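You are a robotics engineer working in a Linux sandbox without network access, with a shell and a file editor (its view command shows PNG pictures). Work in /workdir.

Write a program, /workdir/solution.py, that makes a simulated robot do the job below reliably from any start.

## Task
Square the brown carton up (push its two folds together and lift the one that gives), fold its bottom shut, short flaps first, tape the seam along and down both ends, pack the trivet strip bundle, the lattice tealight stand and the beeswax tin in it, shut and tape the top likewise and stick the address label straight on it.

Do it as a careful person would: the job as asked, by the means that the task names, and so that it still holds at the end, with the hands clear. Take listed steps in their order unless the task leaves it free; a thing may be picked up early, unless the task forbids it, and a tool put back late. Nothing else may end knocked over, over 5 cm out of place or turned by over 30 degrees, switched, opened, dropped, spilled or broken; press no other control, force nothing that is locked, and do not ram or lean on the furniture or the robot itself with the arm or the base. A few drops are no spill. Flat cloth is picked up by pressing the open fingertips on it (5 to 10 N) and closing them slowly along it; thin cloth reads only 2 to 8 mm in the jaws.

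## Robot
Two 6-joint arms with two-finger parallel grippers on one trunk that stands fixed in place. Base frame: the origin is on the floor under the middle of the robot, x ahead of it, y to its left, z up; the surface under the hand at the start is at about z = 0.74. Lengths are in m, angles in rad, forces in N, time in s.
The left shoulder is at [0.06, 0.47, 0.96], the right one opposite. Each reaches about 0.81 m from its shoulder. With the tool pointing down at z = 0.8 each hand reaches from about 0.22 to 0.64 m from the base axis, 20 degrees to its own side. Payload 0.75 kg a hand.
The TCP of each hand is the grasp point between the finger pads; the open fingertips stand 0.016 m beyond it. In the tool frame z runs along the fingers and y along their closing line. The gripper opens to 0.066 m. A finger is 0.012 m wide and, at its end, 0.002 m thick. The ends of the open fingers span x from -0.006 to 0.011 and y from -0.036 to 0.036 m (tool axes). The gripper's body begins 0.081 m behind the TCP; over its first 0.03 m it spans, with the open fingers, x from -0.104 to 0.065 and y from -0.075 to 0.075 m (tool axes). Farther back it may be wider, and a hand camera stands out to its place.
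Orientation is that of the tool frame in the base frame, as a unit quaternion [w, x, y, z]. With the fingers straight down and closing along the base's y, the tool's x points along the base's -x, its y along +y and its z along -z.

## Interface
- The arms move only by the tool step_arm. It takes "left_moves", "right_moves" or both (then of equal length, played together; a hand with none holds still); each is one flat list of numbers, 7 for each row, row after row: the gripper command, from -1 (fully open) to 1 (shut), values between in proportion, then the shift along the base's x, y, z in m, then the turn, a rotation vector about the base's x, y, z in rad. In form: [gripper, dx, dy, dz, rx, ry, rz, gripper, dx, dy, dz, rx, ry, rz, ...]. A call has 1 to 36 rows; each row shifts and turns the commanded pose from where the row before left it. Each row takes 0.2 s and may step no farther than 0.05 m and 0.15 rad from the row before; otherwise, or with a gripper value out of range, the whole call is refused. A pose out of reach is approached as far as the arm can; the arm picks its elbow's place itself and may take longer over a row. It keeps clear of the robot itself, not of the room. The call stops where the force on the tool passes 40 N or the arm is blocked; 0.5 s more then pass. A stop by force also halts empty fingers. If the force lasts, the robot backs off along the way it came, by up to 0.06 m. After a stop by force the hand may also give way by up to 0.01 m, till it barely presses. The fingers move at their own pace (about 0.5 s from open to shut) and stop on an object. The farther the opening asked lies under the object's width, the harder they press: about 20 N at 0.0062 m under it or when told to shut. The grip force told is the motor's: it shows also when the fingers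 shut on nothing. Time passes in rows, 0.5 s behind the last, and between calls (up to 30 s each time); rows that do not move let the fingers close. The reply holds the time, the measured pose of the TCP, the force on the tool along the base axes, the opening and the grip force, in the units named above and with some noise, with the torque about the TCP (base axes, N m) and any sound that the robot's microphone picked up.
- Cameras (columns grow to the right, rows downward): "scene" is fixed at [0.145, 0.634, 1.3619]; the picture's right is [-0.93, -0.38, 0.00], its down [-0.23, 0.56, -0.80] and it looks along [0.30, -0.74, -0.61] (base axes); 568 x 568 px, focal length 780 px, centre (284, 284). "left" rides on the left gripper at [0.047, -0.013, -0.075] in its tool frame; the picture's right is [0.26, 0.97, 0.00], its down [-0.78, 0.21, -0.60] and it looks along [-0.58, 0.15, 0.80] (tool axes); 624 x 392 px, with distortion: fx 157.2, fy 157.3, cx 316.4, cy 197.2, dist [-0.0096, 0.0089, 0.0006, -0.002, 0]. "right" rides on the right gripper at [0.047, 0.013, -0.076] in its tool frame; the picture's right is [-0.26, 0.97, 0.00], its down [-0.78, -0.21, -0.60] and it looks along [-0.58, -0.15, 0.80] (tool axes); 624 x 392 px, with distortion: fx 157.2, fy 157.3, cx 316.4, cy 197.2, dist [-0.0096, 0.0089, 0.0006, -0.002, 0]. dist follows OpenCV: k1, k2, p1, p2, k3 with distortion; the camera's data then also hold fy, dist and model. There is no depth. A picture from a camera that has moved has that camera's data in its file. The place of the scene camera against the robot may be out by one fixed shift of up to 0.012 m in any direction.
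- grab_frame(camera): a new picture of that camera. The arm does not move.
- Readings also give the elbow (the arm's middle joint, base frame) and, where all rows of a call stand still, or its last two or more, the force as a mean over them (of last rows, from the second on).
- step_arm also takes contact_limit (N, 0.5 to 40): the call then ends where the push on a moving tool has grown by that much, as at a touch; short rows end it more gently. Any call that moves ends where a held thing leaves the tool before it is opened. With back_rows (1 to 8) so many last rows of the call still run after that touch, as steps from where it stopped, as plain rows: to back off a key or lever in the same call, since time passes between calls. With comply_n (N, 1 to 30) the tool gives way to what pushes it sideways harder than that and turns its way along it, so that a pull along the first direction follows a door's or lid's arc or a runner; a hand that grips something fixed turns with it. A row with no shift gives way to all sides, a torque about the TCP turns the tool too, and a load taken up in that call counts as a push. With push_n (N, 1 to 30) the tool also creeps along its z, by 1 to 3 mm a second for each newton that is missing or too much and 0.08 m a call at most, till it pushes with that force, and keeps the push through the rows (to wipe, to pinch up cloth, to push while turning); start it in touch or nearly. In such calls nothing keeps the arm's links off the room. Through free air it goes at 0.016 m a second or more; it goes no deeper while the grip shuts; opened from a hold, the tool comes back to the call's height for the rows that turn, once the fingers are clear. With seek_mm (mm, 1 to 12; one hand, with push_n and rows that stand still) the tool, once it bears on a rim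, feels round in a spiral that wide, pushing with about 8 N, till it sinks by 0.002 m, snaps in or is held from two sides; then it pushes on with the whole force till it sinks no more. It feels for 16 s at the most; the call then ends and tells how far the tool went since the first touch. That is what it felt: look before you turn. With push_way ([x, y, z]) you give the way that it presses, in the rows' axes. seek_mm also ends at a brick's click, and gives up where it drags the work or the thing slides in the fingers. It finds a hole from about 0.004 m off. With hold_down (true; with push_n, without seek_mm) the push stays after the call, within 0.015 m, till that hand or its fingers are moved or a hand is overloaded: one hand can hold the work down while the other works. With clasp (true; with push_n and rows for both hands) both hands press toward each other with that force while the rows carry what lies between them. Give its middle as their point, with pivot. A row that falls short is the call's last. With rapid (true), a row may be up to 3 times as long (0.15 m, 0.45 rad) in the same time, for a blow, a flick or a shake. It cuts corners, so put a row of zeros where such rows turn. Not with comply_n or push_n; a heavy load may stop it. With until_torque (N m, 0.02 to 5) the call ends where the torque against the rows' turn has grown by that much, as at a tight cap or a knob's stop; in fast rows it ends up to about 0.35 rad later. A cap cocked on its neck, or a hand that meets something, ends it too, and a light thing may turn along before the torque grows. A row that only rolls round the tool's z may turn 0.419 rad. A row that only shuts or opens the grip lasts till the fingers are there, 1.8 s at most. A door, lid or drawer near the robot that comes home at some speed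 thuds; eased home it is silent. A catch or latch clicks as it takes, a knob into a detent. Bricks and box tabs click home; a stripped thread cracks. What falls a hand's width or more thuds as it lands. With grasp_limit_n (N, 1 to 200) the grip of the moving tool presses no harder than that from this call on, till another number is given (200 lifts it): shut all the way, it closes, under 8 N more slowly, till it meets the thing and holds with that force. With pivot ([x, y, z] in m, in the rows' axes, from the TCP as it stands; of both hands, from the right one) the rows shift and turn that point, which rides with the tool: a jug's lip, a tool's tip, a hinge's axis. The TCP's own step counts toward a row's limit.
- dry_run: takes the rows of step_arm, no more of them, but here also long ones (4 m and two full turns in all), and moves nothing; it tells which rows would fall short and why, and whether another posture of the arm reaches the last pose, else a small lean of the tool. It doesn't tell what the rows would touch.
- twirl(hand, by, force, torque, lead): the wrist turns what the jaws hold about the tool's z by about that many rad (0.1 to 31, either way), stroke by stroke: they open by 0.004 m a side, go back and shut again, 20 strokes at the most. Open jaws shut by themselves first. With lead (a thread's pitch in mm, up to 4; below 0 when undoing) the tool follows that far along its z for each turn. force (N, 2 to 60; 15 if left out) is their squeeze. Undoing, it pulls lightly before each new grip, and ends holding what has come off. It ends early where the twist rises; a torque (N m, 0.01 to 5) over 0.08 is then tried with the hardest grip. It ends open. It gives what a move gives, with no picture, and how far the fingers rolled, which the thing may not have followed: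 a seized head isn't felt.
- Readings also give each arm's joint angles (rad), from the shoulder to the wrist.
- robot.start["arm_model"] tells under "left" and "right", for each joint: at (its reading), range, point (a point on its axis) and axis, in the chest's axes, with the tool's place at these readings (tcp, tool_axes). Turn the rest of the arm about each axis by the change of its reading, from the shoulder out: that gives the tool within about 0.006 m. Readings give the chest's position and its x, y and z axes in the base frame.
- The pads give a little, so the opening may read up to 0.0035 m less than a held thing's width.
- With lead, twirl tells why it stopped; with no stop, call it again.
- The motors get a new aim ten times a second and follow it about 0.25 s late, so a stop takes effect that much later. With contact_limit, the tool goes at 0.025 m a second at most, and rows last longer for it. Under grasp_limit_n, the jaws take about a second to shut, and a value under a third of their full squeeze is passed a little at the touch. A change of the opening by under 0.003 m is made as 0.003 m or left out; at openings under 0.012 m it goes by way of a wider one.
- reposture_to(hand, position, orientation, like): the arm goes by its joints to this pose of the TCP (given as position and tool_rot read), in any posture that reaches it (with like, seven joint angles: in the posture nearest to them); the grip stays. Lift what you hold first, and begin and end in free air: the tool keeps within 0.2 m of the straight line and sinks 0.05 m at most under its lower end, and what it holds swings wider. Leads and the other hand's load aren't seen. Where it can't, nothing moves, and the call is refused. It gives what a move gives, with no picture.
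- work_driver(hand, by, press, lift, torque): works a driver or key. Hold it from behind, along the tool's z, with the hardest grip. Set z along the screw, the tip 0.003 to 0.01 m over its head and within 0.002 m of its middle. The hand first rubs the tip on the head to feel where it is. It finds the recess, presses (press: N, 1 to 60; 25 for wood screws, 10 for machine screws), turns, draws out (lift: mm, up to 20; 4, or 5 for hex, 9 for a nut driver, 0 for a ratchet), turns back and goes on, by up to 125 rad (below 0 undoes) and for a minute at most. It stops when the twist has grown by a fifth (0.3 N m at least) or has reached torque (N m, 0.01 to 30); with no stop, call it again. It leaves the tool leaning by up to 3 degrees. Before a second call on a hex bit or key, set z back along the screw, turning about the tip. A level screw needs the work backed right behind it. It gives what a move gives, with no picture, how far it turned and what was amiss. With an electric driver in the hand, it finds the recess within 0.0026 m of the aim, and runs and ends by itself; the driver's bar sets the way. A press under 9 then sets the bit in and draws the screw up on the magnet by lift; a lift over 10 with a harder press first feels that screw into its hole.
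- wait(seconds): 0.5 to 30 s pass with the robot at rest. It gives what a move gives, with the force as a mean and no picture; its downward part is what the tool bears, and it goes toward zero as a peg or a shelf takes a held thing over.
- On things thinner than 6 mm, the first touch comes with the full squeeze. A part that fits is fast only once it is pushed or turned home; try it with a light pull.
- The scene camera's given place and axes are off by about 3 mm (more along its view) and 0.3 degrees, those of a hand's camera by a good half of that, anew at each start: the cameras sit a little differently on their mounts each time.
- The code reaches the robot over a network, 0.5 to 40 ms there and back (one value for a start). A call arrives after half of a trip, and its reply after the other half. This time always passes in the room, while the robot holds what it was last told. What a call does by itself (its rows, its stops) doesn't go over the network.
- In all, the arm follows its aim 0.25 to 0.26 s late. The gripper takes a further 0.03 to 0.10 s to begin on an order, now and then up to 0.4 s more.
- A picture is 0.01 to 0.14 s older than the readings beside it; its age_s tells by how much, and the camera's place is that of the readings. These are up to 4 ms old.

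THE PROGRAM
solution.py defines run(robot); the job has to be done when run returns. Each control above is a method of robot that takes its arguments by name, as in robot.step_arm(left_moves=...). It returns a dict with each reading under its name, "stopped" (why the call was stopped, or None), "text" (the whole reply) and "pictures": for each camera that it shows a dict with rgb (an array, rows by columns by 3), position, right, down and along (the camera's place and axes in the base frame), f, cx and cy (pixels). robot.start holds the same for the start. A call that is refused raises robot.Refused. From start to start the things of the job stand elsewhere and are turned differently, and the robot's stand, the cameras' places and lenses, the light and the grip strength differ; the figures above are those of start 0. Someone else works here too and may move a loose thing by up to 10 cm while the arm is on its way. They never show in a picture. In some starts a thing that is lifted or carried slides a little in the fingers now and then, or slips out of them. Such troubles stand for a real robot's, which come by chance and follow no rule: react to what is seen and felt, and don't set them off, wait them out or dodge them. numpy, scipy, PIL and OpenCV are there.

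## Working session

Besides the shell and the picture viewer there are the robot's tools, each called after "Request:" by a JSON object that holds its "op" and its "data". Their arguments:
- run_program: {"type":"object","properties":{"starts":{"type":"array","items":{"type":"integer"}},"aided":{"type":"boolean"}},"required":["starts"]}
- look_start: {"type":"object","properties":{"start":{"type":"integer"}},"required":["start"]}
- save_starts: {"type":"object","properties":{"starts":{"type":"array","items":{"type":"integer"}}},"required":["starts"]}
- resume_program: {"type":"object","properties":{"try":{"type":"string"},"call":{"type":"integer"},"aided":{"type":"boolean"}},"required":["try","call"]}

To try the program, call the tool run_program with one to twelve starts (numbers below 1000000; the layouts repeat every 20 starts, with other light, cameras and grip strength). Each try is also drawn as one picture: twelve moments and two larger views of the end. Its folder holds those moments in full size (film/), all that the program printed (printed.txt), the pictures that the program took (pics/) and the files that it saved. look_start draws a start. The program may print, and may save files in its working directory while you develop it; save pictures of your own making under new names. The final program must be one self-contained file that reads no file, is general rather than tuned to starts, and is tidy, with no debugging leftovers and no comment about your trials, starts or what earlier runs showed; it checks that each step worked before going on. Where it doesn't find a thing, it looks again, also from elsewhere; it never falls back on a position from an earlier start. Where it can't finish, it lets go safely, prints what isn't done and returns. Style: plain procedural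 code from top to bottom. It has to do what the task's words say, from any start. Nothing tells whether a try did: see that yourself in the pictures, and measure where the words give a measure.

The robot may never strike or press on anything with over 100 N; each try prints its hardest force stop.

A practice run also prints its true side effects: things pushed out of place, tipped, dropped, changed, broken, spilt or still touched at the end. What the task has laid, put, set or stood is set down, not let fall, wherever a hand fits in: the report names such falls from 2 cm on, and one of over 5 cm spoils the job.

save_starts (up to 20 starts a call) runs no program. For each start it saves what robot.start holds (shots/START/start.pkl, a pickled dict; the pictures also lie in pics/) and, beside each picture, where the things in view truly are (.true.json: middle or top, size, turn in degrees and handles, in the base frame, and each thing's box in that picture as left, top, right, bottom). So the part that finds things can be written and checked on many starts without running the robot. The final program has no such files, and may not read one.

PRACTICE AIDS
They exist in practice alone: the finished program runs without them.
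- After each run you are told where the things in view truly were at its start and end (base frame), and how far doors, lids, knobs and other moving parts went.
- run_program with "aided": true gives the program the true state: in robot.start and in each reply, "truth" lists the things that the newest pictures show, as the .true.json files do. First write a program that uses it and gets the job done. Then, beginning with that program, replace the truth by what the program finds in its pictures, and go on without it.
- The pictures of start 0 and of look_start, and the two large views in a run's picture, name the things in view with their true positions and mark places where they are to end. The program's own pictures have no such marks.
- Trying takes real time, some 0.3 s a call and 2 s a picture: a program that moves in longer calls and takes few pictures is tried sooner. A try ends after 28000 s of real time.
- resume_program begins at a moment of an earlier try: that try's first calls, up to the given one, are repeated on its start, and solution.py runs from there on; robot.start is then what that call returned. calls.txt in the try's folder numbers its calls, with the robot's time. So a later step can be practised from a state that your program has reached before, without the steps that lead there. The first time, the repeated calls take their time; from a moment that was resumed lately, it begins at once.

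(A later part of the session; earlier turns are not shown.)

```bash
cd /workdir; cat dev/src/c_vision.py
```

```text
# ---------------------------------------------------------------- pictures

def ramp(values, low, high):
    return np.clip((values - low) / (high - low), 0, 1)


def colours(rgb):
    """Brightness and warmth, and how well each pixel fits each class of colour."""
    smooth = cv2.GaussianBlur(rgb.astype("f4"), (0, 0), 0.7) + 12
    light = np.log(smooth)
    tints = light[..., :2] - light[..., 1:]
    grey = np.vstack([tints[np.abs(tints).sum(-1) < 0.22][::16], np.zeros((1, 2), "f4")])
    red, yellow = np.moveaxis(tints - np.median(grey, 0), -1, 0)
    warmth = smooth[..., 0] - smooth[..., 2]
    card = np.maximum(ramp(red + yellow, 0.15, 0.27), ramp(smooth[..., 0], 255, 262) * ramp(warmth, 25, 40))
    return {"light": smooth[..., 1], "warmth": warmth, "card": card,
            "red": ramp(red, 0.42, 0.55), "yellow": ramp(yellow - red, 0.15, 0.25),
            "wood": card * ramp(red - yellow, -0.08, -0.03) * ramp(red, 0.55, 0.42),
            "white": ramp(light[..., 1], 4.95, 5.25) * (1 - card)}


def take(name):
    """A new picture, with what is needed to work out where its camera truly was."""
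    shot = call("grab_frame", camera=name)["pictures"][name]
    picture = {"name": name, "rgb": shot["rgb"], **colours(shot["rgb"]), "place": vec(*shot["position"]),
               "axes": np.column_stack([shot["right"], shot["down"], shot["along"]]),
               "focal": vec(shot["f"], shot.get("fy", shot["f"])), "centre": vec(shot["cx"], shot["cy"]),
               "lens": shot.get("dist", np.zeros(5)),
               "joints": {hand: read_joints(hand) for hand in HANDS},
               "parts": {hand: ARM[hand]["load"] + hand_boxes(opening(hand)) for hand in HANDS}}
    return {**picture, "clear": unhidden(picture)}


def unhidden(picture):
    """Which pixels of a picture the robot does not cover."""
    height, width = picture["card"].shape
    pixels = np.stack(np.meshgrid(np.arange(2, width, 4), np.arange(2, height, 4)), -1)
    rays = np.dstack([(pixels - picture["centre"]) / picture["focal"], np.ones(pixels.shape[:2])])
    covered = hidden(2 * rays.reshape(-1, 3), seen_from(robot_boxes(picture), *camera_pose(picture)))
    clear = cv2.resize(1.0 - covered.reshape(rays.shape[:2]), (width - 4, height - 4))
    return np.pad(clear, 2).astype("f4")


def camera_pose(picture, x=None):
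    """Where the camera was, by the calibration x."""
    x = BELIEF["x"] if x is None else x
    name, p, R = picture["name"], picture["place"], picture["axes"]
    mount = x[MOUNT[name]]
    p, R = p + R @ mount[:3], R @ rotation(mount[3:])
    if name == "scene":
        return p, R
    read_p, read_R = forward(name, picture["joints"][name])
    true_p, true_R = forward(name, picture["joints"][name] + x[ZERO[name]])
    return true_p + true_R @ read_R.T @ (p - read_p), true_R @ read_R.T @ R


def project(picture, points):
    """The pixels of points that are given in the camera's axes."""
    x, y = (np.clip(points[..., i] / np.maximum(points[..., 2], 1e-3), -3, 3) for i in (0, 1))
    k1, k2, p1, p2, k3 = picture["lens"]
    r2 = x * x + y * y
    k = 1 + r2 * (k1 + r2 * (k2 + r2 * k3))
    bent = [x * k + 2 * p1 * x * y + p2 * (r2 + 2 * x * x), y * k + p1 * (r2 + 2 * y * y) + 2 * p2 * x * y]
    return np.stack(bent, -1) * picture["focal"] + picture["centre"]


def in_frame(picture, points):
    pixels = project(picture, points)
    size = vec(*picture["rgb"].shape[1::-1])
    return (points[..., 2] > 0.03) & (pixels > 2).all(-1) & (pixels < size - 3).all(-1)


def lookup(image, pixels):
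    flat = pixels.reshape(len(pixels), -1, 2).astype("f4")
    values = cv2.remap(image, flat, None, cv2.INTER_LINEAR, borderMode=cv2.BORDER_REPLICATE)
    return values.reshape(pixels.shape[:-1] + image.shape[2:])


# Things are modelled as boxes: (middles, axes, half sizes), one row for each box.

def as_boxes(boxes):
    return tuple(np.array(column) for column in zip(*boxes))


def seen_from(boxes, p, R):
    return (boxes[0] - p) @ R, R.T @ boxes[1], boxes[2]


def hidden(points, boxes):
    """Which of the points, in the camera's axes, lie behind one of the boxes."""
    middles, axes, halves = boxes
    origin = -np.einsum("kij,ki->kj", axes, middles)[:, None]
    rays = points @ axes + 1e-12
    halves = np.maximum(halves - 0.0004, 1e-5)[:, None]
    a, b = (-halves - origin) / rays, (halves - origin) / rays
    enter, leave = np.minimum(a, b).max(-1), np.maximum(a, b).min(-1)
    return ((enter < leave) & (enter < 0.999) & (leave > 0)).any(0)


DECK = vec(0, 0, 0.815), np.eye(3), vec(0.175, 0.6, 0.02)
FINGER = ((0.004, 0.012, 0.010, 0.0035), (-0.021, 0.013, 0.017, 0.007), (-0.046, 0.012, 0.023, 0.0095),
          (-0.07, 0.012, 0.025, 0.012))
BODY = [(vec(0, 0, -0.098), vec(0.022, 0.075, 0.017)), (vec(0.045, 0, -0.1), vec(0.02, 0.035, 0.022)),
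        (vec(-0.05, 0, -0.135), vec(0.054, 0.035, 0.03)), (vec(0, 0, -0.165), vec(0.04, 0.04, 0.05))]


def hand_boxes(gap):
    """The fingers and the body of a gripper, in its tool's axes."""
    fingers = [(vec(0.002, s * (gap / 2 + thickness - 0.001), z), vec(width, thickness, length))
               for s in (1, -1) for z, length, width, thickness in FINGER]
    return [(middle, np.eye(3), half) for middle, half in fingers + BODY]


def moved(boxes, p, R):
    return [(p + R @ middle, R @ axes, half) for middle, axes, half in boxes]


def robot_boxes(picture):
    """The parts of the robot that may hide something in a picture."""
    boxes = [DECK]
    for hand in HANDS:
        p, R, points, _ = chain(hand, picture["joints"][hand] + BELIEF["x"][ZERO[hand]])
        parts = picture["parts"][hand]
        boxes += moved(parts[:-len(BODY)] if hand == picture["name"] else parts, p, R)
        for a, b in ((points[1], points[2]), (points[2], points[4])):
            half = vec(0.04, 0.045, np.linalg.norm(b - a) / 2 + 0.02)
            boxes.append(((a + b) / 2, frame(b - a, Z + 0.01 * X), half))
    return as_boxes(boxes)


def edge_points(halves, spacing):
    """Points along the boxes' edges: their box, their place in it and the edge's direction."""
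    rows = [(k, np.insert(vec(*signs), axis, t) * half, np.eye(3)[axis])
            for k, half in enumerate(halves) for axis in range(3)
            for signs in itertools.product((-1, 1), repeat=2)
            for count in [int(2 * half[axis] / spacing)]
            for t in (np.arange(count) + 0.5) / max(count, 1) * 2 - 1]
    return tuple(np.array(column) for column in zip(*rows))


def placed(edges, boxes, chosen=slice(None), along=0):
    box, place, direction = (column[chosen] for column in edges)
    return boxes[0][box] + np.einsum("nij,nj->ni", boxes[1][box], place + along * direction)


def edge_profiles(picture, colour, boxes, points, across, reach):
    """For each point of a model's edges: how much like that edge the pixels across it look."""
    pixels, along = project(picture, points), across[:, ::-1] * vec(1, -1)
    steps = np.arange(-reach, reach + 1.0)
    grid = (pixels[:, None, None] + steps[:, None, None] * across[:, None, None]
            + vec(-2, 0, 2)[:, None] * along[:, None, None])
    strips = lookup(np.dstack([picture["light"], 1.5 * picture["warmth"], colour]), grid)
    strips[..., :2] /= strips[..., :1].mean((1, 2), keepdims=True)
    mean = strips.mean(2)
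    slope = np.linalg.norm(np.gradient(mean[..., :2], axis=1), axis=-1)
    slant = np.linalg.norm(strips[:, :, 2, :2] - strips[:, :, 0, :2], axis=-1) / 4
    strength = np.maximum(slope - 1.5 * slant - 0.008, 0)
    peaks = (slope == maximum_filter1d(slope, 3, axis=1)) * strength / (strength + 0.04)
    aside = np.c_[2.5 * across / picture["focal"], np.zeros(len(points))] * points[:, 2:]
    outline = hidden(9 * (points + aside), boxes) * 1.0 - hidden(9 * (points - aside), boxes)
    padded = np.pad(mean[..., 2], ((0, 0), (3, 3)), "edge")
    ahead, behind = padded[:, 6:], padded[:, :-6]
    inside = np.where(outline[:, None] > 0, ahead, behind)
    right_colours = np.where(outline[:, None] == 0, 0.6 * np.maximum(ahead, behind),
                             0.25 * inside + 0.75 * np.maximum(outline[:, None] * (ahead - behind), 0))
    return peaks * right_colours, slope, outline != 0


def search(profiles, weights, J, start, spread):
    """Samples ever closer round the step of the parameters that puts most points on edges."""
    reach, rows = profiles.shape[1] // 2, np.arange(len(J))
    step = np.zeros(len(start))
    for _ in range(4):
        blur = max(0.9, 0.35 * np.sqrt(np.median(np.einsum("ni,ij,nj->n", J, spread, J))))
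        soft = np.max([np.roll(profiles, k, 1) * np.exp(-k * k / (2 * blur * blur))
                       for k in range(-int(2 * blur), int(2 * blur) + 1)], axis=0)
        soft[:, [0, -1]] = 0
        tries = np.vstack([step, CHANCE.multivariate_normal(step, spread, 600)])
        places = np.clip(np.rint(tries @ J.T + reach), 0, 2 * reach).astype(int)
        merit = soft[rows, places] @ weights - 0.003 * weights.sum() * ((start + tries) ** 2).sum(1)
        best = tries[np.argsort(-merit)[:30]]
        step, spread = best.mean(0), 0.25 * spread + 0.75 * np.cov(best.T)
    return step, spread


def refine(profiles, slope, weights, J, start):
    """Least squares on the nearest edges: the step, its information and each point's support."""
    reach, rows = profiles.shape[1] // 2, np.arange(len(J))
    steps, step = np.arange(-reach, reach + 1.0), np.zeros(len(start))
    for _ in range(3):
        near = profiles * np.exp(-(steps - (J @ step)[:, None]) ** 2 / 3.4)
        k = np.clip(near.argmax(1), 1, 2 * reach - 1)
        support = near[rows, k]
        low, mid, high = (slope[rows, k + j] for j in (-1, 0, 1))
        found = steps[k] + np.clip(0.5 * (low - high) / np.minimum(low + high - 2 * mid, -1e-6), -0.5, 0.5)
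        weighted = 0.25 * J.T * support * weights
        step = np.linalg.solve(weighted @ J + np.eye(len(step)), weighted @ found - start)
    return step, weighted @ J, support


def in_sight(picture, edges, boxes, robot):
    """The edge points that can be seen: their numbers and places, the way across them and their weights."""
    points = placed(edges, boxes)
    chosen = np.flatnonzero(in_frame(picture, points))
    chosen = chosen[~hidden(points[chosen], boxes)]
    chosen = chosen[~hidden(points[chosen], robot)]
    along = project(picture, placed(edges, boxes, chosen, 0.002)) - project(picture, points[chosen])
    length = np.linalg.norm(along, axis=1) + 1e-9
    return chosen, points[chosen], along[:, ::-1] * vec(-1, 1) / length[:, None], np.minimum(2 * length, 1)


def fit_edges(picture, colour, edges, model, covariance):
    """Fits model(y), boxes in the camera's axes, to a picture; y is near 0 by the covariance.

    Gives y, its information, a score, the visible outline and the share of it that was found.
    """
    root = np.linalg.cholesky(covariance)
    w, spread = np.zeros(len(root)), np.eye(len(root))
    robot = seen_from(robot_boxes(picture), *camera_pose(picture))
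    for turn in range(7):
        boxes = model(root @ w)
        chosen, points, across, weights = in_sight(picture, edges, boxes, robot)
        if len(chosen) < 10:
            return {"y": 0 * w, "information": 0 * spread, "score": 0, "share": 0, "outline": 3}
        pixels = project(picture, points)
        J = np.array([((project(picture, placed(edges, model(root @ (w + 0.01 * e)), chosen)) - pixels)
                       * across).sum(1) / 0.01 for e in np.eye(len(w))]).T
        reach = int(np.clip(2.5 * np.percentile(np.einsum("ni,ij,nj->n", J, spread, J), 80) ** 0.5, 6, 60))
        profiles, slope, outline = edge_profiles(picture, colour, boxes, points, across, reach)
        if turn < 4:
            step, spread = search(profiles, weights, J, w, spread)
            spread = (4 if turn < 3 else 0) * spread + 1e-4 * np.eye(len(w))
        else:
            step, information, support = refine(profiles, slope, weights, J, w)
        w = w + step
    back, length = np.linalg.inv(root), weights @ outline + 3
    return {"y": root @ w, "information": back.T @ information @ back, "score": support @ weights,
            "share": ((support > 0.1) * weights) @ outline / length, "outline": length}


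CHANCE = np.random.default_rng(0)


# ---------------------------------------------------------------- the carton's model
# Its x runs along the long walls and its z toward the top flaps. The walls are numbered
# round it, 0 and 2 being the long ones; flaps 0 to 3 are their top flaps and 4 to 7 their
# bottom flaps. A flap's angle is 0 in line with its wall and 90 when shut, and the corner
# angle between walls 0 and 3 is 2 when the carton lies flat and 90 when it is square.

LENGTH, WIDTH, CARD, FLAP = 0.21, 0.14, 0.0035, 0.07
HINGE = (0.0505, 0.047) * 2
END, FLANK, LID = LENGTH / 2 + CARD, WIDTH / 2 + CARD, HINGE[0] + CARD / 2
PANELS = 0.5 * np.array([(LENGTH, 2 * HINGE[0], CARD), (WIDTH, 2 * HINGE[1], CARD)] * 2
                        + [(LENGTH - 2 * CARD, FLAP, CARD), (WIDTH - 2 * CARD, FLAP, CARD)] * 4)
CARTON_EDGES = edge_points(PANELS, 0.008)

# One belief holds the joints' zero errors, the cameras' mounts and the carton's state.
ZERO = {"left": slice(0, 6), "right": slice(6, 12)}
MOUNT = {"left": slice(12, 18), "right": slice(18, 24), "scene": slice(24, 30)}
PLACE, TURN, CORNER, FLAPS, CARTON = slice(30, 33), slice(33, 36), 36, slice(37, 45), slice(30, 45)
RIG_SPREAD = vec(*[0.035, 0.01, 0.012, 0.07, 0.035, 0.06] * 2, *([0.0018] * 3 + [0.003] * 3) * 2,
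                 *[0.012] * 3, *[0.006] * 3)
BELIEF = {}


def folds(corner):
    """The four folds between the walls, in the carton's axes."""
    short, long = WIDTH * compass(-corner), LENGTH * X
    return np.array([-long - short, long - short, long + short, short - long]) / 2


def carton(x=None):
    """The carton's middle, axes, corner angle and flap angles."""
    x = BELIEF["x"] if x is None else x
    return x[PLACE].copy(), rotation(x[TURN]) @ BELIEF["axes"], x[CORNER], x[FLAPS].copy()


def carton_boxes(p, R, corner, flaps):
    middles, axes = np.zeros((12, 3)), np.zeros((12, 3, 3))
    ends = folds(corner)
    for wall in range(4):
        a, b = ends[wall], ends[(wall + 1) % 4]
        along = unit(b - a)
        out = vec(-along[1], along[0], 0)
        middles[wall], axes[wall] = (a + b + CARD * out) / 2, (along, Z, out)
        for flap, up in ((wall, Z), (wall + 4, -Z)):
            c, s = cos(flaps[flap]), sin(flaps[flap])
            middles[flap + 4] = middles[wall] + HINGE[wall] * up + FLAP / 2 * (c * up - s * out)
            axes[flap + 4] = along, c * up - s * out, c * out + s * up
    return middles @ R.T + p, R @ axes.transpose(0, 2, 1), PANELS


def expect(p=None, R=None, corner=None, flaps=None):
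    """Sets what the carton should be like after a step; flaps maps numbers to angles."""
    x = BELIEF["x"]
    now = carton()
    BELIEF["axes"], x[TURN] = now[1] if R is None else R, 0
    x[PLACE], x[CORNER] = now[0] if p is None else p, now[2] if corner is None else corner
    for flap, angle in (flaps or {}).items():
        x[FLAPS][flap] = angle


def doubt(slide=0.004, yaw=1.5, corner=0.0, flaps=None, rise=0.0005, tilt=0.2):
    """Widens the belief by how far the carton may have got from what is expected."""
    angles = [(flaps or {}).get(flap, 0.2) for flap in range(8)]
    if carton()[3][4] > 80:
        corner, angles[4:] = 0, [0.1] * 4
    spread = vec(slide, slide, rise, *np.radians([tilt, tilt, yaw]), corner, *angles)
    BELIEF["P"][CARTON, CARTON] += np.diag(spread ** 2)


def observe(picture):
    """Improves the belief by the carton's edges in a picture, if they fit; gives the fit."""
    def relative(x):
        eye, axes = camera_pose(picture, x)
        p, R, corner, flaps = carton(x)
        return (p - eye) @ axes, axes.T @ R, np.r_[corner, flaps]

    def change(x):
        p, R, shape = relative(x)
        return np.r_[p - start[0], turn_between(start[1], R), shape - start[2]]

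    def model(y):
        shape = start[2] + y[6:]
        return carton_boxes(start[0] + y[:3], rotation(y[3:6]) @ start[1], shape[0], shape[1:])

    x, P = BELIEF["x"], BELIEF["P"]
    start = relative(x)
    H = np.array([change(x + 1e-4 * e) / 1e-4 for e in np.eye(len(x))]).T
    C = H @ P @ H.T + np.diag(vec(*[0.0007] * 3, *[0.003] * 3, 0.1, *[0.4] * 8) ** 2)
    fit = max((fit_edges(picture, picture["card"], CARTON_EDGES, model, C) for _ in range(2)),
              key=lambda f: f["score"])
    if fit["share"] < 0.5 or fit["score"] < 12:
        return {**fit, "score": 0}
    gain = P @ H.T @ np.linalg.inv(C)
    left = np.linalg.inv(np.linalg.inv(C) + fit["information"])
    BELIEF.update(x=x + gain @ fit["y"], P=P - gain @ (C - left) @ gain.T)
    return fit


def explain(pictures, guesses=((NIL, 0),)):
    """Tries shifts and turns of the carton, each with the pictures in both orders, and keeps the best.

    Gives the share of the carton's outline that the pictures then show, and a score.
    """
    start, outcomes = dict(BELIEF), []
    for (offset, turn), order in itertools.product(guesses, (pictures, pictures[::-1])[:len(pictures)]):
        BELIEF.update(start, x=start["x"].copy())
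        expect(carton()[0] + offset, about(Z, turn) @ carton()[1])
        fits = [observe(picture) for picture in order]
        share = np.average([fit["share"] for fit in fits], weights=[fit["outline"] for fit in fits])
        score = sum(fit["score"] for fit in fits)
        outcomes.append((share * (score > 0), score, dict(BELIEF)))
    share, score, belief = max(outcomes, key=lambda outcome: outcome[0] ** 2 * outcome[1])
    BELIEF.update(belief)
    return share, score


def brown_places(pictures):
    """The shifts and turns of the carton by which most of it falls on brown pixels."""
    p = carton()[0]
    points = placed(CARTON_EDGES, carton_boxes(*carton()))[::4] - p
    offsets, turns = patch(NIL, 0.121, 0.121, 0.01).reshape(-1, 3), range(-48, 49, 8)
    merits = np.zeros((len(turns), len(offsets)))
    for picture in pictures:
        eye, axes = camera_pose(picture)
        worth = picture["clear"] * (3 * cv2.dilate(picture["card"], np.ones((5, 5))) - 2)
        for k, turn in enumerate(turns):
            rays = (p + offsets[:, None] + points @ about(Z, turn).T - eye) @ axes
            merits[k] += (lookup(worth, project(picture, rays)) * in_frame(picture, rays)).mean(1)
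    guesses = []
    for _ in range(4):
        k, best = np.unravel_index(merits.argmax(), merits.shape)
        guesses.append((offsets[best], turns[k]))
        merits[max(k - 1, 0):k + 2, np.linalg.norm(offsets - offsets[best], axis=1) < 0.025] = -np.inf
    return guesses


def upper_flaps():
    """The numbers of the flaps on top, the long ones first; none while the carton lies."""
    up = carton()[1][2, 2]
    return [flap + 4 * (up < 0) for flap in (0, 2, 1, 3) if abs(up) > 0.8]


def flap_angle(flap, pictures):
    """The angle at which the edges of a flap fit the pictures best."""
    p, R, corner, flaps = carton()
    box, place, direction = edge_points(PANELS[flap + 4][None], 0.005)
    edges = [column[place[:, 1] > 0.01 - FLAP / 2] for column in (box + flap + 4, place, direction)]
    angles = np.r_[flaps[flap], -60:111:2]
    merits = 6.0 * np.exp(-((angles - flaps[flap]) / 15) ** 2)
    for picture in pictures:
        eye = camera_pose(picture)
        robot = seen_from(robot_boxes(picture), *eye)
        for k, angle in enumerate(angles):
            flaps[flap] = angle
            boxes = seen_from(carton_boxes(p, R, corner, flaps), *eye)
            chosen, points, across, weights = in_sight(picture, edges, boxes, robot)
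            if len(chosen):
                profiles = edge_profiles(picture, picture["card"], boxes, points, across, 4)[0]
                merits[k] += ((profiles * np.exp(-np.arange(-4, 5) ** 2 / 5)).max(1) - 0.07) @ weights
    return angles[merits.argmax()]
```

```bash
cd /workdir; cat dev/src/d_find.py dev/src/e_carry.py
```

```text
# ---------------------------------------------------------------- finding things

SURVEY = {
    "left": ((-0.5, 0.3, 0.9, -0.1, 1.9, 1.5), (-0.6, 0.0, 1.9, -0.9, 0.7, 0.6),
             (-1.1, 0.7, 0.8, 0.0, 1.5, 0.6), (-1.2, 0.2, 1.8, 0.7, 0.4, -1.0),
             (-1.0, 0.2, 1.8, -0.7, 0.6, -1.7)),
    "right": ((-0.3, -0.1, 1.6, -0.2, 1.8, -2.1), (-0.9, 0.2, 2.0, 0.7, 1.7, 0.3),
              (0.0, -0.3, 2.4, 1.0, 0.9, -1.0), (0.6, 0.2, 1.0, -0.3, 1.8, -1.7),
              (0.6, 0.2, 1.4, -0.2, 1.7, -0.4), (0.9, 0.3, 1.4, -0.1, 1.3, 1.0))}


def survey(turn):
    """Pictures of the whole table from many sides, first by one hand and then by the other."""
    pictures = []
    travel({hand: vec(*HOME[hand], 0, 1.5, 0) for hand in HANDS}, dict.fromkeys(HANDS, OPEN))
    for hand in HANDS:
        for q in SURVEY[hand]:
            swing({hand: [vec(*q) + vec(0, 0, 0, turn, 0, 0)] * 2})
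            pictures.append(take(hand))
        pictures.append(take("scene"))
        go_home(hand)
    return pictures


def patch(middle, half_x, half_y, cell):
    """A level grid of points."""
    x, y = (cell * np.arange(-int(half / cell), int(half / cell) + 1) for half in (half_x, half_y))
    return level(middle) + np.stack(np.meshgrid(x, y, [0], indexing="ij"), -1)[:, :, 0]


def mosaic(pictures, colour, points):
    """How much of a colour the pictures show at the points, the steeper views counting more."""
    total, weight = np.zeros((2, *points.shape[:-1]))
    walls = carton_boxes(*carton())
    for picture in pictures:
        eye, axes = camera_pose(picture)
        rays = (points - eye) @ axes
        steep = (eye[2] - points[..., 2]) / np.linalg.norm(rays, axis=-1)
        pixels = project(picture, rays)
        seen = lookup(picture["clear"], pixels) * (rays[..., 2] > 0.03) * (steep > 0.35) * steep ** 2
        if upper_flaps():
            seen[seen > 0] *= ~hidden(rays[seen > 0], seen_from(walls, eye, axes))
        total += seen * lookup(picture[colour], pixels)
        weight += seen
    return total / (weight + 1e-6)


def oblong(length, width, x0=0, y0=0):
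    return lambda x, y: np.maximum(np.abs(x - x0) - length / 2, np.abs(y - y0) - width / 2)


def disc(radius, x0=0, y0=0):
    return lambda x, y: np.hypot(x - x0, y - y0) - radius


def without(shape, cut):
    return lambda x, y: np.maximum(shape(x, y), -cut(x, y))


# A look is a list of (colour, height, outline); an outline gives the distance to its edge.
LOOKS = {
    "carton": [("card", 0.005, oblong(LENGTH + WIDTH, 2 * (HINGE[0] + FLAP)))],
    "trivet": [("wood", 0.019, lambda x, y: oblong(0.046, 0.042, 0.047)(np.abs(x), y)),
               ("white", 0.019, oblong(0.048, 0.042))],
    "stand": [("wood", height, without(oblong(0.052, 0.052), oblong(0.04, 0.04))) for height in (0.004, 0.038)]
    + [("white", 0.022, disc(0.018))],
    "tin": [("yellow", 0.02, disc(0.02))],
    "label": [("white", 0.075, oblong(0.114, 0.076))],
    "leaflet": [("white", 0.005, oblong(0.03, 0.42, 0.015))],
    "gun": [("red", 0.04, oblong(0.12, 0.022)), ("red", 0.054, disc(0.035, 0.13, 0.024))],
    "upturned gun": [("red", 0.033, oblong(0.12, 0.022)),
                     ("card", 0.04, without(disc(0.055, 0.13, -0.024), oblong(0.2, 0.08, 0.13)))]}
EXTENT = {"carton": 0.24, "trivet": 0.09, "stand": 0.05, "tin": 0.035, "label": 0.085,
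          "leaflet": 0.24, "gun": 0.2, "upturned gun": 0.2}
YAWS = {"carton": range(-180, 0, 3), "trivet": range(-90, 90, 6), "stand": range(0, 90, 10), "tin": [0],
        "label": range(-90, 90, 5), "leaflet": range(-30, 30, 3), 
        "gun": range(-180, 180, 4), "upturned gun": range(-180, 180, 4)}
TABLE_TOP = vec(0.44, -0.22, 0), 0.34, 0.68


def best_match(name, pictures, area, cell, yaws):
    """How well, where and at which heading the look of a thing best fits within an area."""
    grid = patch(area[0], area[1] + EXTENT[name], area[2] + EXTENT[name], cell)
    allowed = (np.abs(grid - level(area[0]))[..., :2] <= area[1:]).all(-1)
    views = [mosaic(pictures, colour, grid + (TABLE + area[0][2] + height) * Z) for colour, height, _ in LOOKS[name]]
    found = []
    for yaw in yaws:
        x, y, _ = np.moveaxis(patch(NIL, EXTENT[name], EXTENT[name], cell) @ about(Z, yaw), -1, 0)
        merit = 0
        for view, (_, _, outline) in zip(views, LOOKS[name]):
            inside = ramp(outline(x, y), cell / 2, -cell / 2)
            border = (outline(x, y) < 0.006 + 0.1 * EXTENT[name]) - inside
            kernel = inside / inside.sum() - (0.5 if name == "carton" else 1) * border / border.sum()
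            merit = merit + allowed * cv2.filter2D(view, -1, kernel) / len(views)
        found.append((merit.max(), yaw, np.unravel_index(merit.argmax(), merit.shape)))
    merit, yaw, cell = max(found)
    return merit, grid[cell] + area[0] * Z, yaw


def locate(name, pictures, area=TABLE_TOP):
    """The merit, place and heading of a thing on the table."""
    _, place, yaw = best_match(name, pictures, area, 0.004, YAWS[name])
    return best_match(name, pictures, (place, 0.006, 0.006), 0.001, yaw + np.arange(-6, 7) * (name != "tin"))


def lying(yaw):
    """The axes of the carton when it lies on its front wall."""
    return np.column_stack([compass(yaw), -Z, compass(yaw + 90)])


def calibrate(pictures):
    """Finds the flat carton, either way round, and fits the arms and cameras to it."""
    _, place, yaw = best_match("carton", pictures, (vec(0.35, -0.22, 0), 0.2, 0.3), 0.006, YAWS["carton"])
    prior = np.diag(RIG_SPREAD ** -2)
    for hand in HANDS:
        J = jacobian(hand, vec(*HOME[hand], 0, 1.5, 0))
        prior[ZERO[hand], ZERO[hand]] += J.T @ J / 0.012 ** 2
    outcomes = []
    for turn in (0, 180):
        BELIEF.update(x=np.zeros(45))
        expect(place + (TABLE + CARD + WIDTH * sin(2) / 2) * Z, lying(yaw + turn), 2)
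        for _ in range(2):
            BELIEF["P"] = np.pad(np.linalg.inv(prior), (0, 15))
            doubt(0.015, 3, rise=0.0002, tilt=0.05)
            scores = [observe(picture)["score"] for picture in pictures]
        outcomes.append((sum(scores), np.count_nonzero(scores), dict(BELIEF)))
    _, fitted, belief = max(outcomes, key=lambda outcome: outcome[0])
    BELIEF.update(belief)
    return fitted >= 7


THING = {}
SURE = {"trivet": 0.5, "stand": 0.24, "tin": 0.4, "label": 0.55, "leaflet": 0.3, "gun": 0.45, "upturned gun": 0.45}


def find_everything():
    """Calibrates and notes where each thing is; looks round again if something is missing."""
    pictures, wanted = [], (*GOODS, "label", "leaflet", "gun")
    for turn in (0, 0.15):
        pictures += survey(turn)
        if calibrate(pictures):
            found = {name: locate(name, pictures) for name in wanted}
            THING.update({name: seen[1:] for name, seen in found.items() if seen[0] > SURE[name]})
            if len(THING) == len(wanted):
                SITE["gun"] = THING["gun"]
                return
    raise RuntimeError(f"found only {list(THING)}")


def fit_carton(pictures):
    """Fits the carton to pictures, searching round if it is not in its place; tells how well it fits."""
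    before = dict(BELIEF)
    share = explain(pictures)[0]
    if share < 0.68:
        near = dict(BELIEF)
        BELIEF.update(before, P=before["P"].copy())
        doubt(0.01, 4)
        widened = BELIEF["P"]
        if explain(pictures, [(NIL, 0), *brown_places(pictures)])[0] > max(share + 0.06, 0.55):
            before["P"] = widened
        elif share > 0.42:
            BELIEF.update(near)
        else:
            BELIEF.update(before)
            return 0
    for flap in upper_flaps():
        uncovered = flap % 2 == 0 or carton()[3][upper_flaps()[:2]].min() < 30
        if uncovered and before["P"].diagonal()[FLAPS][flap] > 9:
            BELIEF["x"][FLAPS][flap] = flap_angle(flap, pictures)
    BELIEF.update(x=np.r_[before["x"][:CARTON.start], BELIEF["x"][CARTON]], P=before["P"])
    return explain(pictures)[0]


def look(*cameras, unless=None, **doubts):
    """Brings the belief about the carton up to date and gives the pictures.

    unless is the place, axes and corner angle that the carton has if the last step failed.
    """
    pictures = [take(camera) for camera in cameras or HANDS]
    other = {**BELIEF, "x": BELIEF["x"].copy(), "P": BELIEF["P"].copy()}
    doubt(**doubts)
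    share = fit_carton(pictures)
    if share < 0.68 and unless:
        first = dict(BELIEF)
        BELIEF.update(other)
        expect(*unless[:3])
        doubt(0.01, 4)
        if fit_carton(pictures) > share:
            raise RuntimeError("the carton has stayed as it was")
        BELIEF.update(first)
    if not share:
        raise RuntimeError("the carton is not to be seen where it should be")
    return pictures


def look_from_above():
    """Finds the carton and its flaps again after a mishap."""
    views = {hand: (SITE["spot"] + vec(0, 0.2 * SIDE[hand], 1.02), frame(-Z - 0.9 * SIDE[hand] * Y, Z), OPEN)
             for hand in HANDS}
    reach({hand: [view] for hand, view in views.items()})
    unsure = [flap for flap in upper_flaps() if carton()[3][flap] < 88]
    look(slide=0.01, yaw=5, corner=3 * (carton()[2] > 10), flaps=dict.fromkeys(unsure, 6))


# ---------------------------------------------------------------- carrying the goods

GOODS = {"trivet": vec(0.14, 0.042, 0.019), "stand": vec(0.052, 0.052, 0.04), "tin": vec(0.05, 0.05, 0.02)}
GRIP_HEIGHT = {"trivet": 0.023, "stand": 0.039, "tin": 0.022}
SYMMETRY = {"trivet": 180, "stand": 90, "tin": 30}
FLOOR = 0.012
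LEANS = (0, 10, -10, 20, -20, 30, -30, 40, -40, 50, -50)


def block(middle, size):
    """A box that stands on the point middle."""
    return middle + size[2] / 2 * Z, np.eye(3), size / 2


def body(name, place, yaw):
    """The boxes of a thing. Its place is on the floor under it, the table's height being 0."""
    if name == "label":
        yaw, parts = wrap(yaw, 180), [block(0.015 * X, vec(0.146, 0.12, 0.076))]
    elif "gun" in name:
        parts = [block(NIL, vec(0.13, 0.03, 0.044)), block(vec(0.125, 0.024, 0), vec(0.12, 0.11, 0.058)),
                 block(vec(0.21, -0.02, 0), vec(0.08, 0.055, 0.058))]
    elif name == "leaflet":
        parts = [(vec(0.097 + s * 0.046, 0, 0.133), about(Y, -20 * s), vec(0.003, 0.21, 0.141)) for s in (1, -1)]
    elif name == "tin":
        parts = [(0.01 * Z, about(Z, a), GOODS[name] * vec(0.49, 0.13, 0.5)) for a in range(0, 180, 30)]
    else:
        parts = [block(NIL, GOODS[name])]
    return moved(parts, place + TABLE * Z, about(Z, yaw))


def obstacles(*but):
    askew = max(0, *(0.55 * SIDE[hand] * BELIEF["x"][ZERO[hand]][0] for hand in HANDS))
    boxes = moved([DECK], askew * X, np.eye(3)) + [box for name in THING if name not in but for box in body(name, *THING[name])]
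    return as_boxes(boxes + ([] if "carton" in but else list(zip(*carton_boxes(*carton())))))


def outline(boxes):
    boxes = as_boxes(boxes)
    return placed(edge_points(np.maximum(boxes[2], 0.005), 0.01), boxes)


def clearance(points, boxes):
    """How near the points come to the boxes."""
    beyond = np.abs((points - boxes[0][:, None]) @ boxes[1]) - boxes[2][:, None]
    return (np.linalg.norm(np.maximum(beyond, 0), axis=-1) + np.minimum(beyond.max(-1), 0)).min()


@functools.lru_cache(None)
def hand_points(gap):
    return outline(hand_boxes(gap))


def hand_room(p, R, boxes, points=hand_points(OPEN)):
    points = points @ R.T + p
    near = np.linalg.norm(np.maximum(np.abs(((p - boxes[0])[:, None] @ boxes[1])[:, 0]) - boxes[2], 0), axis=1) < 0.2
    return clearance(points, [column[near] for column in boxes]) if near.any() else 0.1


def grasps(hand, name, place, yaw, lean, boxes, letting_go=False):
    """The poses, with their room, in which a hand can hold a good at a place.

    In the carton the hand may also tilt sideways, so that the good lands on one edge first.
    """
    found = []
    tight = letting_go and place[2] > 0
    tilts = (0, 8, -8, 14, -14) if tight else (0,)
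    points = hand_points(GOODS[name][1] + 0.008 if tight else OPEN)
    for way, tilt in itertools.product(yaw + np.arange(0, 360, SYMMETRY[name]), tilts):
        R = about(compass(way), tilt) @ frame(sin(lean) * compass(way) - cos(lean) * Z, compass(way))
        p = place + (TABLE + GRIP_HEIGHT[name] + GOODS[name][1] / 2 * abs(sin(tilt))) * Z - 0.0025 * R[:, 0]
        if postures(hand, p + 0.07 * Z, R) and postures(hand, p, R):
            found.append((hand_room(p, R, boxes, points) - 0.00005 * abs(tilt), p, R))
    return sorted((g for g in found if g[0] > (0.0045 if tight else 0.003)), key=lambda g: -g[0])


def carry_path(start, end, height, turn):
    """Up from one grasp, across at a height while turning about the upright, and down to the other."""
    above = start[0] + 0.07 * Z, start[1]
    across = [(level(start[0] + t * (end[0] - start[0])) + height * Z, about(Z, t * turn) @ start[1])
              for t in np.r_[0, shares(max(8, abs(turn) / 7))]]
    return [above, start, above, *across, (across[-1][0], end[1]), end]


def route(hand, name, origin, starts, ends, boxes):
    """The room, path and turn of the best way from one of some grasps to one of some others."""
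    pairs = sorted(itertools.product(starts[:4], ends[:4]), key=lambda pair: -min(pair[0][0], pair[1][0]))
    for (room, *start), (other, *end) in pairs:
        short = wrap(heading(end[1][:, 1]) - heading(start[1][:, 1]))
        for turn, height in itertools.product((short, short - 360 * np.sign(short)), (0.87, 0.965)):
            path = carry_path(start, end, height, turn)
            if abs(turn) < 230 and best_posture(hand, path)[0] > 0.02:
                points = np.vstack([hand_points(OPEN), (outline(body(name, *origin)) - start[0]) @ start[1]])
                if all(hand_room(*aim, boxes, points) > 0.005 for aim in path[3:-2]):
                    return min(room, other, 0.016), path, turn
    return 0, None, 0


def plan_carry(name, targets):
    """The best way found of taking a good to one of the targets, which come in order of merit."""
    boxes = obstacles(name)
    picks = {(hand, lean): grasps(hand, name, *THING[name], lean, boxes) for hand in HANDS for lean in LEANS}
    best = (0, None)
    for rank, target in enumerate(itertools.islice(targets, 60) if any(picks.values()) else []):
        for (hand, lean), starts in picks.items():
            worth = 1 - abs(lean) / 160 - rank / 80
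            if starts and worth * min(starts[0][0], 0.016) > best[0]:
                ends = grasps(hand, name, *target, lean, boxes, letting_go=True)
                room, path, turn = route(hand, name, THING[name], starts, ends, boxes)
                if worth * room > best[0]:
                    best = worth * room, (hand, path, (target[0], THING[name][1] + turn))
    return best[1]


def overhead(hand, p, R):
    """The highest pose over a given one that is worth going to and within reach."""
    return next(((p + up * Z, R) for up in np.arange(0.98 - p[2], 0, -0.02) if postures(hand, p + (up + 0.02) * Z, R)),
                (p, R))


def refind(name, hand):
    """Looks for a thing from where the hand is; tells whether it is still in its place."""
    place, yaw = THING[name]
    pictures = [take(hand)]
    merit, *seen = locate(name, pictures, (place, 0.02, 0.02))
    if merit > SURE[name] and np.linalg.norm(seen[0] - place) < 0.018:
        THING[name] = seen[0], yaw + wrap(seen[1] - yaw, SYMMETRY.get(name, 360)) * (name != "tin")
        return True
    return False


def in_carton(place):
    p, R, _, _ = carton()
    return R[2, 2] > 0.8 and (np.abs(level(place - p) @ R)[:2] < (END, FLANK)).all()


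def search_for(*names):
    """Looks for a thing that has been moved, by any of its looks, from ever more sides; gives the one that fits."""
    pictures, last = [], level(THING[names[0]][0])
    for hand, q in sorted(((hand, vec(*q)) for hand in HANDS for q in SURVEY[hand]),
                          key=lambda view: np.linalg.norm(level(forward(*view)[0]) - last)):
        stand_back(OTHER[hand])
        travel({hand: q}, {hand: OPEN})
        pictures.append(take(hand))
        go_home(hand)
        if len(pictures) > 2:
            area = (last, 0.16, 0.16) if len(pictures) < 6 else TABLE_TOP
            (merit, place, yaw), name = max(((locate(name, pictures, area), name) for name in names),
                                            key=lambda found: found[0][0])
            if merit > SURE[name]:
                THING[name] = place + FLOOR * in_carton(place) * Z, yaw
                return name
    raise RuntimeError(f"the {names[0]} is lost")


def carry(name, find_targets):
    """Takes a good to one of the targets; tells whether any of them was within reach."""
    for _ in range(6):
        plan = plan_carry(name, find_targets())
        if not plan:
            return False
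        hand, path, target = plan
        place, yaw = THING[name]
        stand_back(OTHER[hand])
        reach({hand: [(*overhead(hand, *path[0]), OPEN)] + path})
        go({hand: path[0]})
        seen = refind(name, hand)
        turn = about(Z, THING[name][1] - yaw)
        start = THING[name][0] + turn @ (path[1][0] - place), turn @ path[1][1]
        path = carry_path(start, path[-1], path[3][0][2], target[1] - THING[name][1])
        fits = leeway(hand, path, ARM[hand]["q"]) > 0 and hand_room(*start, obstacles(name)) > 0.002
        arrived = seen and fits and pick_and_put(hand, name, path, target)
        go({hand: overhead(hand, ARM[hand]["p"], ARM[hand]["R"])}, step=0.02)
        go_home(hand)
        if arrived:
            return True
        if fits or not seen:
            search_for(name)
    raise RuntimeError(f"the {name} could not be carried")


def follow_carton(hand, end):
    """Looks at the carton past the load; gives the pose that lies in it as end did."""
    p, R, _, _ = carton()
    doubt(0.002, 1)
    fit_carton([take(hand)])
    turn = about(Z, heading(carton()[1][:, 0]) - heading(R[:, 0]))
    return level(carton()[0]) + turn @ (end[0] - level(p)), turn @ end[1]


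def pick_and_put(hand, name, path, target):
    """Grips gently, carries, sets down and lets go; tells whether the good came all the way."""
    def holding():
        return abs(opening(hand) - width) < 0.007

    width, (end, R), arrived = GOODS[name][1], path[-1], False
    go({hand: path[0]})
    settle(hand, within=0.002)
    back = inverse(hand, *path[3], ARM[hand]["q"])
    try:
        go({hand: path[1]}, step=0.015)
        go({hand: (None, None, width - 0.012)}, still=3, grasp_limit_n=12)
        if holding():
            ARM[hand]["load"] = moved(moved(body(name, *THING[name]), -path[1][0], np.eye(3)), NIL, path[1][1].T)
            go({hand: path[2]}, step=0.015)
            go({hand: path[3]})
            play({hand: path[4:-1]})
            if target[0][2]:
                end, R = follow_carton(hand, path[-1])
                go({hand: (level(end) + path[-2][0][2] * Z, R)})
            for up, step in ((0.07, 0.02), (0.008, 0.015)):
                go({hand: (end + up * Z,)}, step=step)
                settle(hand, within=0.002)
            arrived = holding()
            go({hand: (end - 0.002 * Z,)}, step=0.004, free=False)
    except RuntimeError:
        if holding():
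            go({hand: (level(ARM[hand]["p"]) + path[3][0][2] * Z,)})
            swing({hand: [back]})
            go({hand: path[1]}, step=0.015)
    if ARM[hand]["load"]:
        THING[name] = (target[0] + level(end - path[-1][0]), target[1]) if arrived else (level(pose(hand)[0]), 0)
    ARM[hand]["load"] = []
    go({hand: (None, None, min(width + 0.01, OPEN))}, still=1, grasp_limit_n=200)
    return arrived


def table_places(name, wish, busy=None):
    """Free places for a good among the other things, the nearest to the wished one first."""
    others = obstacles(name)
    leftmost = THING["label"][0][1] + 0.1
    shape = outline(body(name, NIL, 0))
    places = [vec(x, y, 0) for x in np.arange(0.26, 0.61, 0.02) for y in np.arange(leftmost - 0.03, -0.3, -0.02)]
    for place in sorted(places, key=lambda place: np.linalg.norm(place - wish)):
        for yaw in {"trivet": (0, 45, 90, 135), "stand": (0, 45), "tin": (0,)}[name]:
            points = shape @ about(Z, yaw).T + place
            on_table = points[:, 0].min() > 0.225 and points[:, 1].max() < leftmost
            if on_table and clearance(points, others) > 0.012 and (busy is None or clearance(points, busy) > 0.007):
                yield place, yaw


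def bring(name, find_targets):
    """Takes a good to one of the targets, if need be by way of places nearer to both arms."""
    def nearer():
        now = np.linalg.norm(THING[name][0] - middle)
        return itertools.takewhile(lambda place: np.linalg.norm(place[0] - middle) < now - 0.04, table_places(name, middle))

    middle = SITE["spot"] + vec(-0.04, 0.19, 0)
    while not carry(name, find_targets):
        if not carry(name, nearer):
            return False
    return True


def make_room(busy):
    """Moves aside those goods that are in the way, or that the standing carton would hem in."""
    def in_reach(name, place):
        shell = block(SITE["spot"] + TABLE * Z, vec(0.27, 2 * END, 0.17))
        boxes = as_boxes([*zip(*obstacles("carton", *GOODS)), shell])
        return any(room > 0.008 and best_posture("left", [(p, R), (p + 0.11 * Z, R)])[0] > 0.1
                   for lean in LEANS[:7] for room, p, R in grasps("left", name, *place, lean, boxes))

    def better_places(name):
        return lambda: (place for place in table_places(name, THING[name][0], busy) if in_reach(name, place))

    def in_the_way():
        return [name for name in GOODS if clearance(outline(body(name, *THING[name])), busy) < 0.005]

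    hemmed_in = [name for name in GOODS if name not in in_the_way() and not in_reach(name, THING[name])]
    for _ in range(3 * len(GOODS)):
        if any(bring(name, better_places(name)) for name in in_the_way()):
            continue
        if hemmed_in:
            bring(hemmed_in[-1], better_places(hemmed_in.pop()))
        elif not any(bring(name, lambda: table_places(name, THING[name][0], busy)) for name in in_the_way()):
            break
    if in_the_way():
        raise RuntimeError(f"there is no room to put the {in_the_way()[0]} aside")
```

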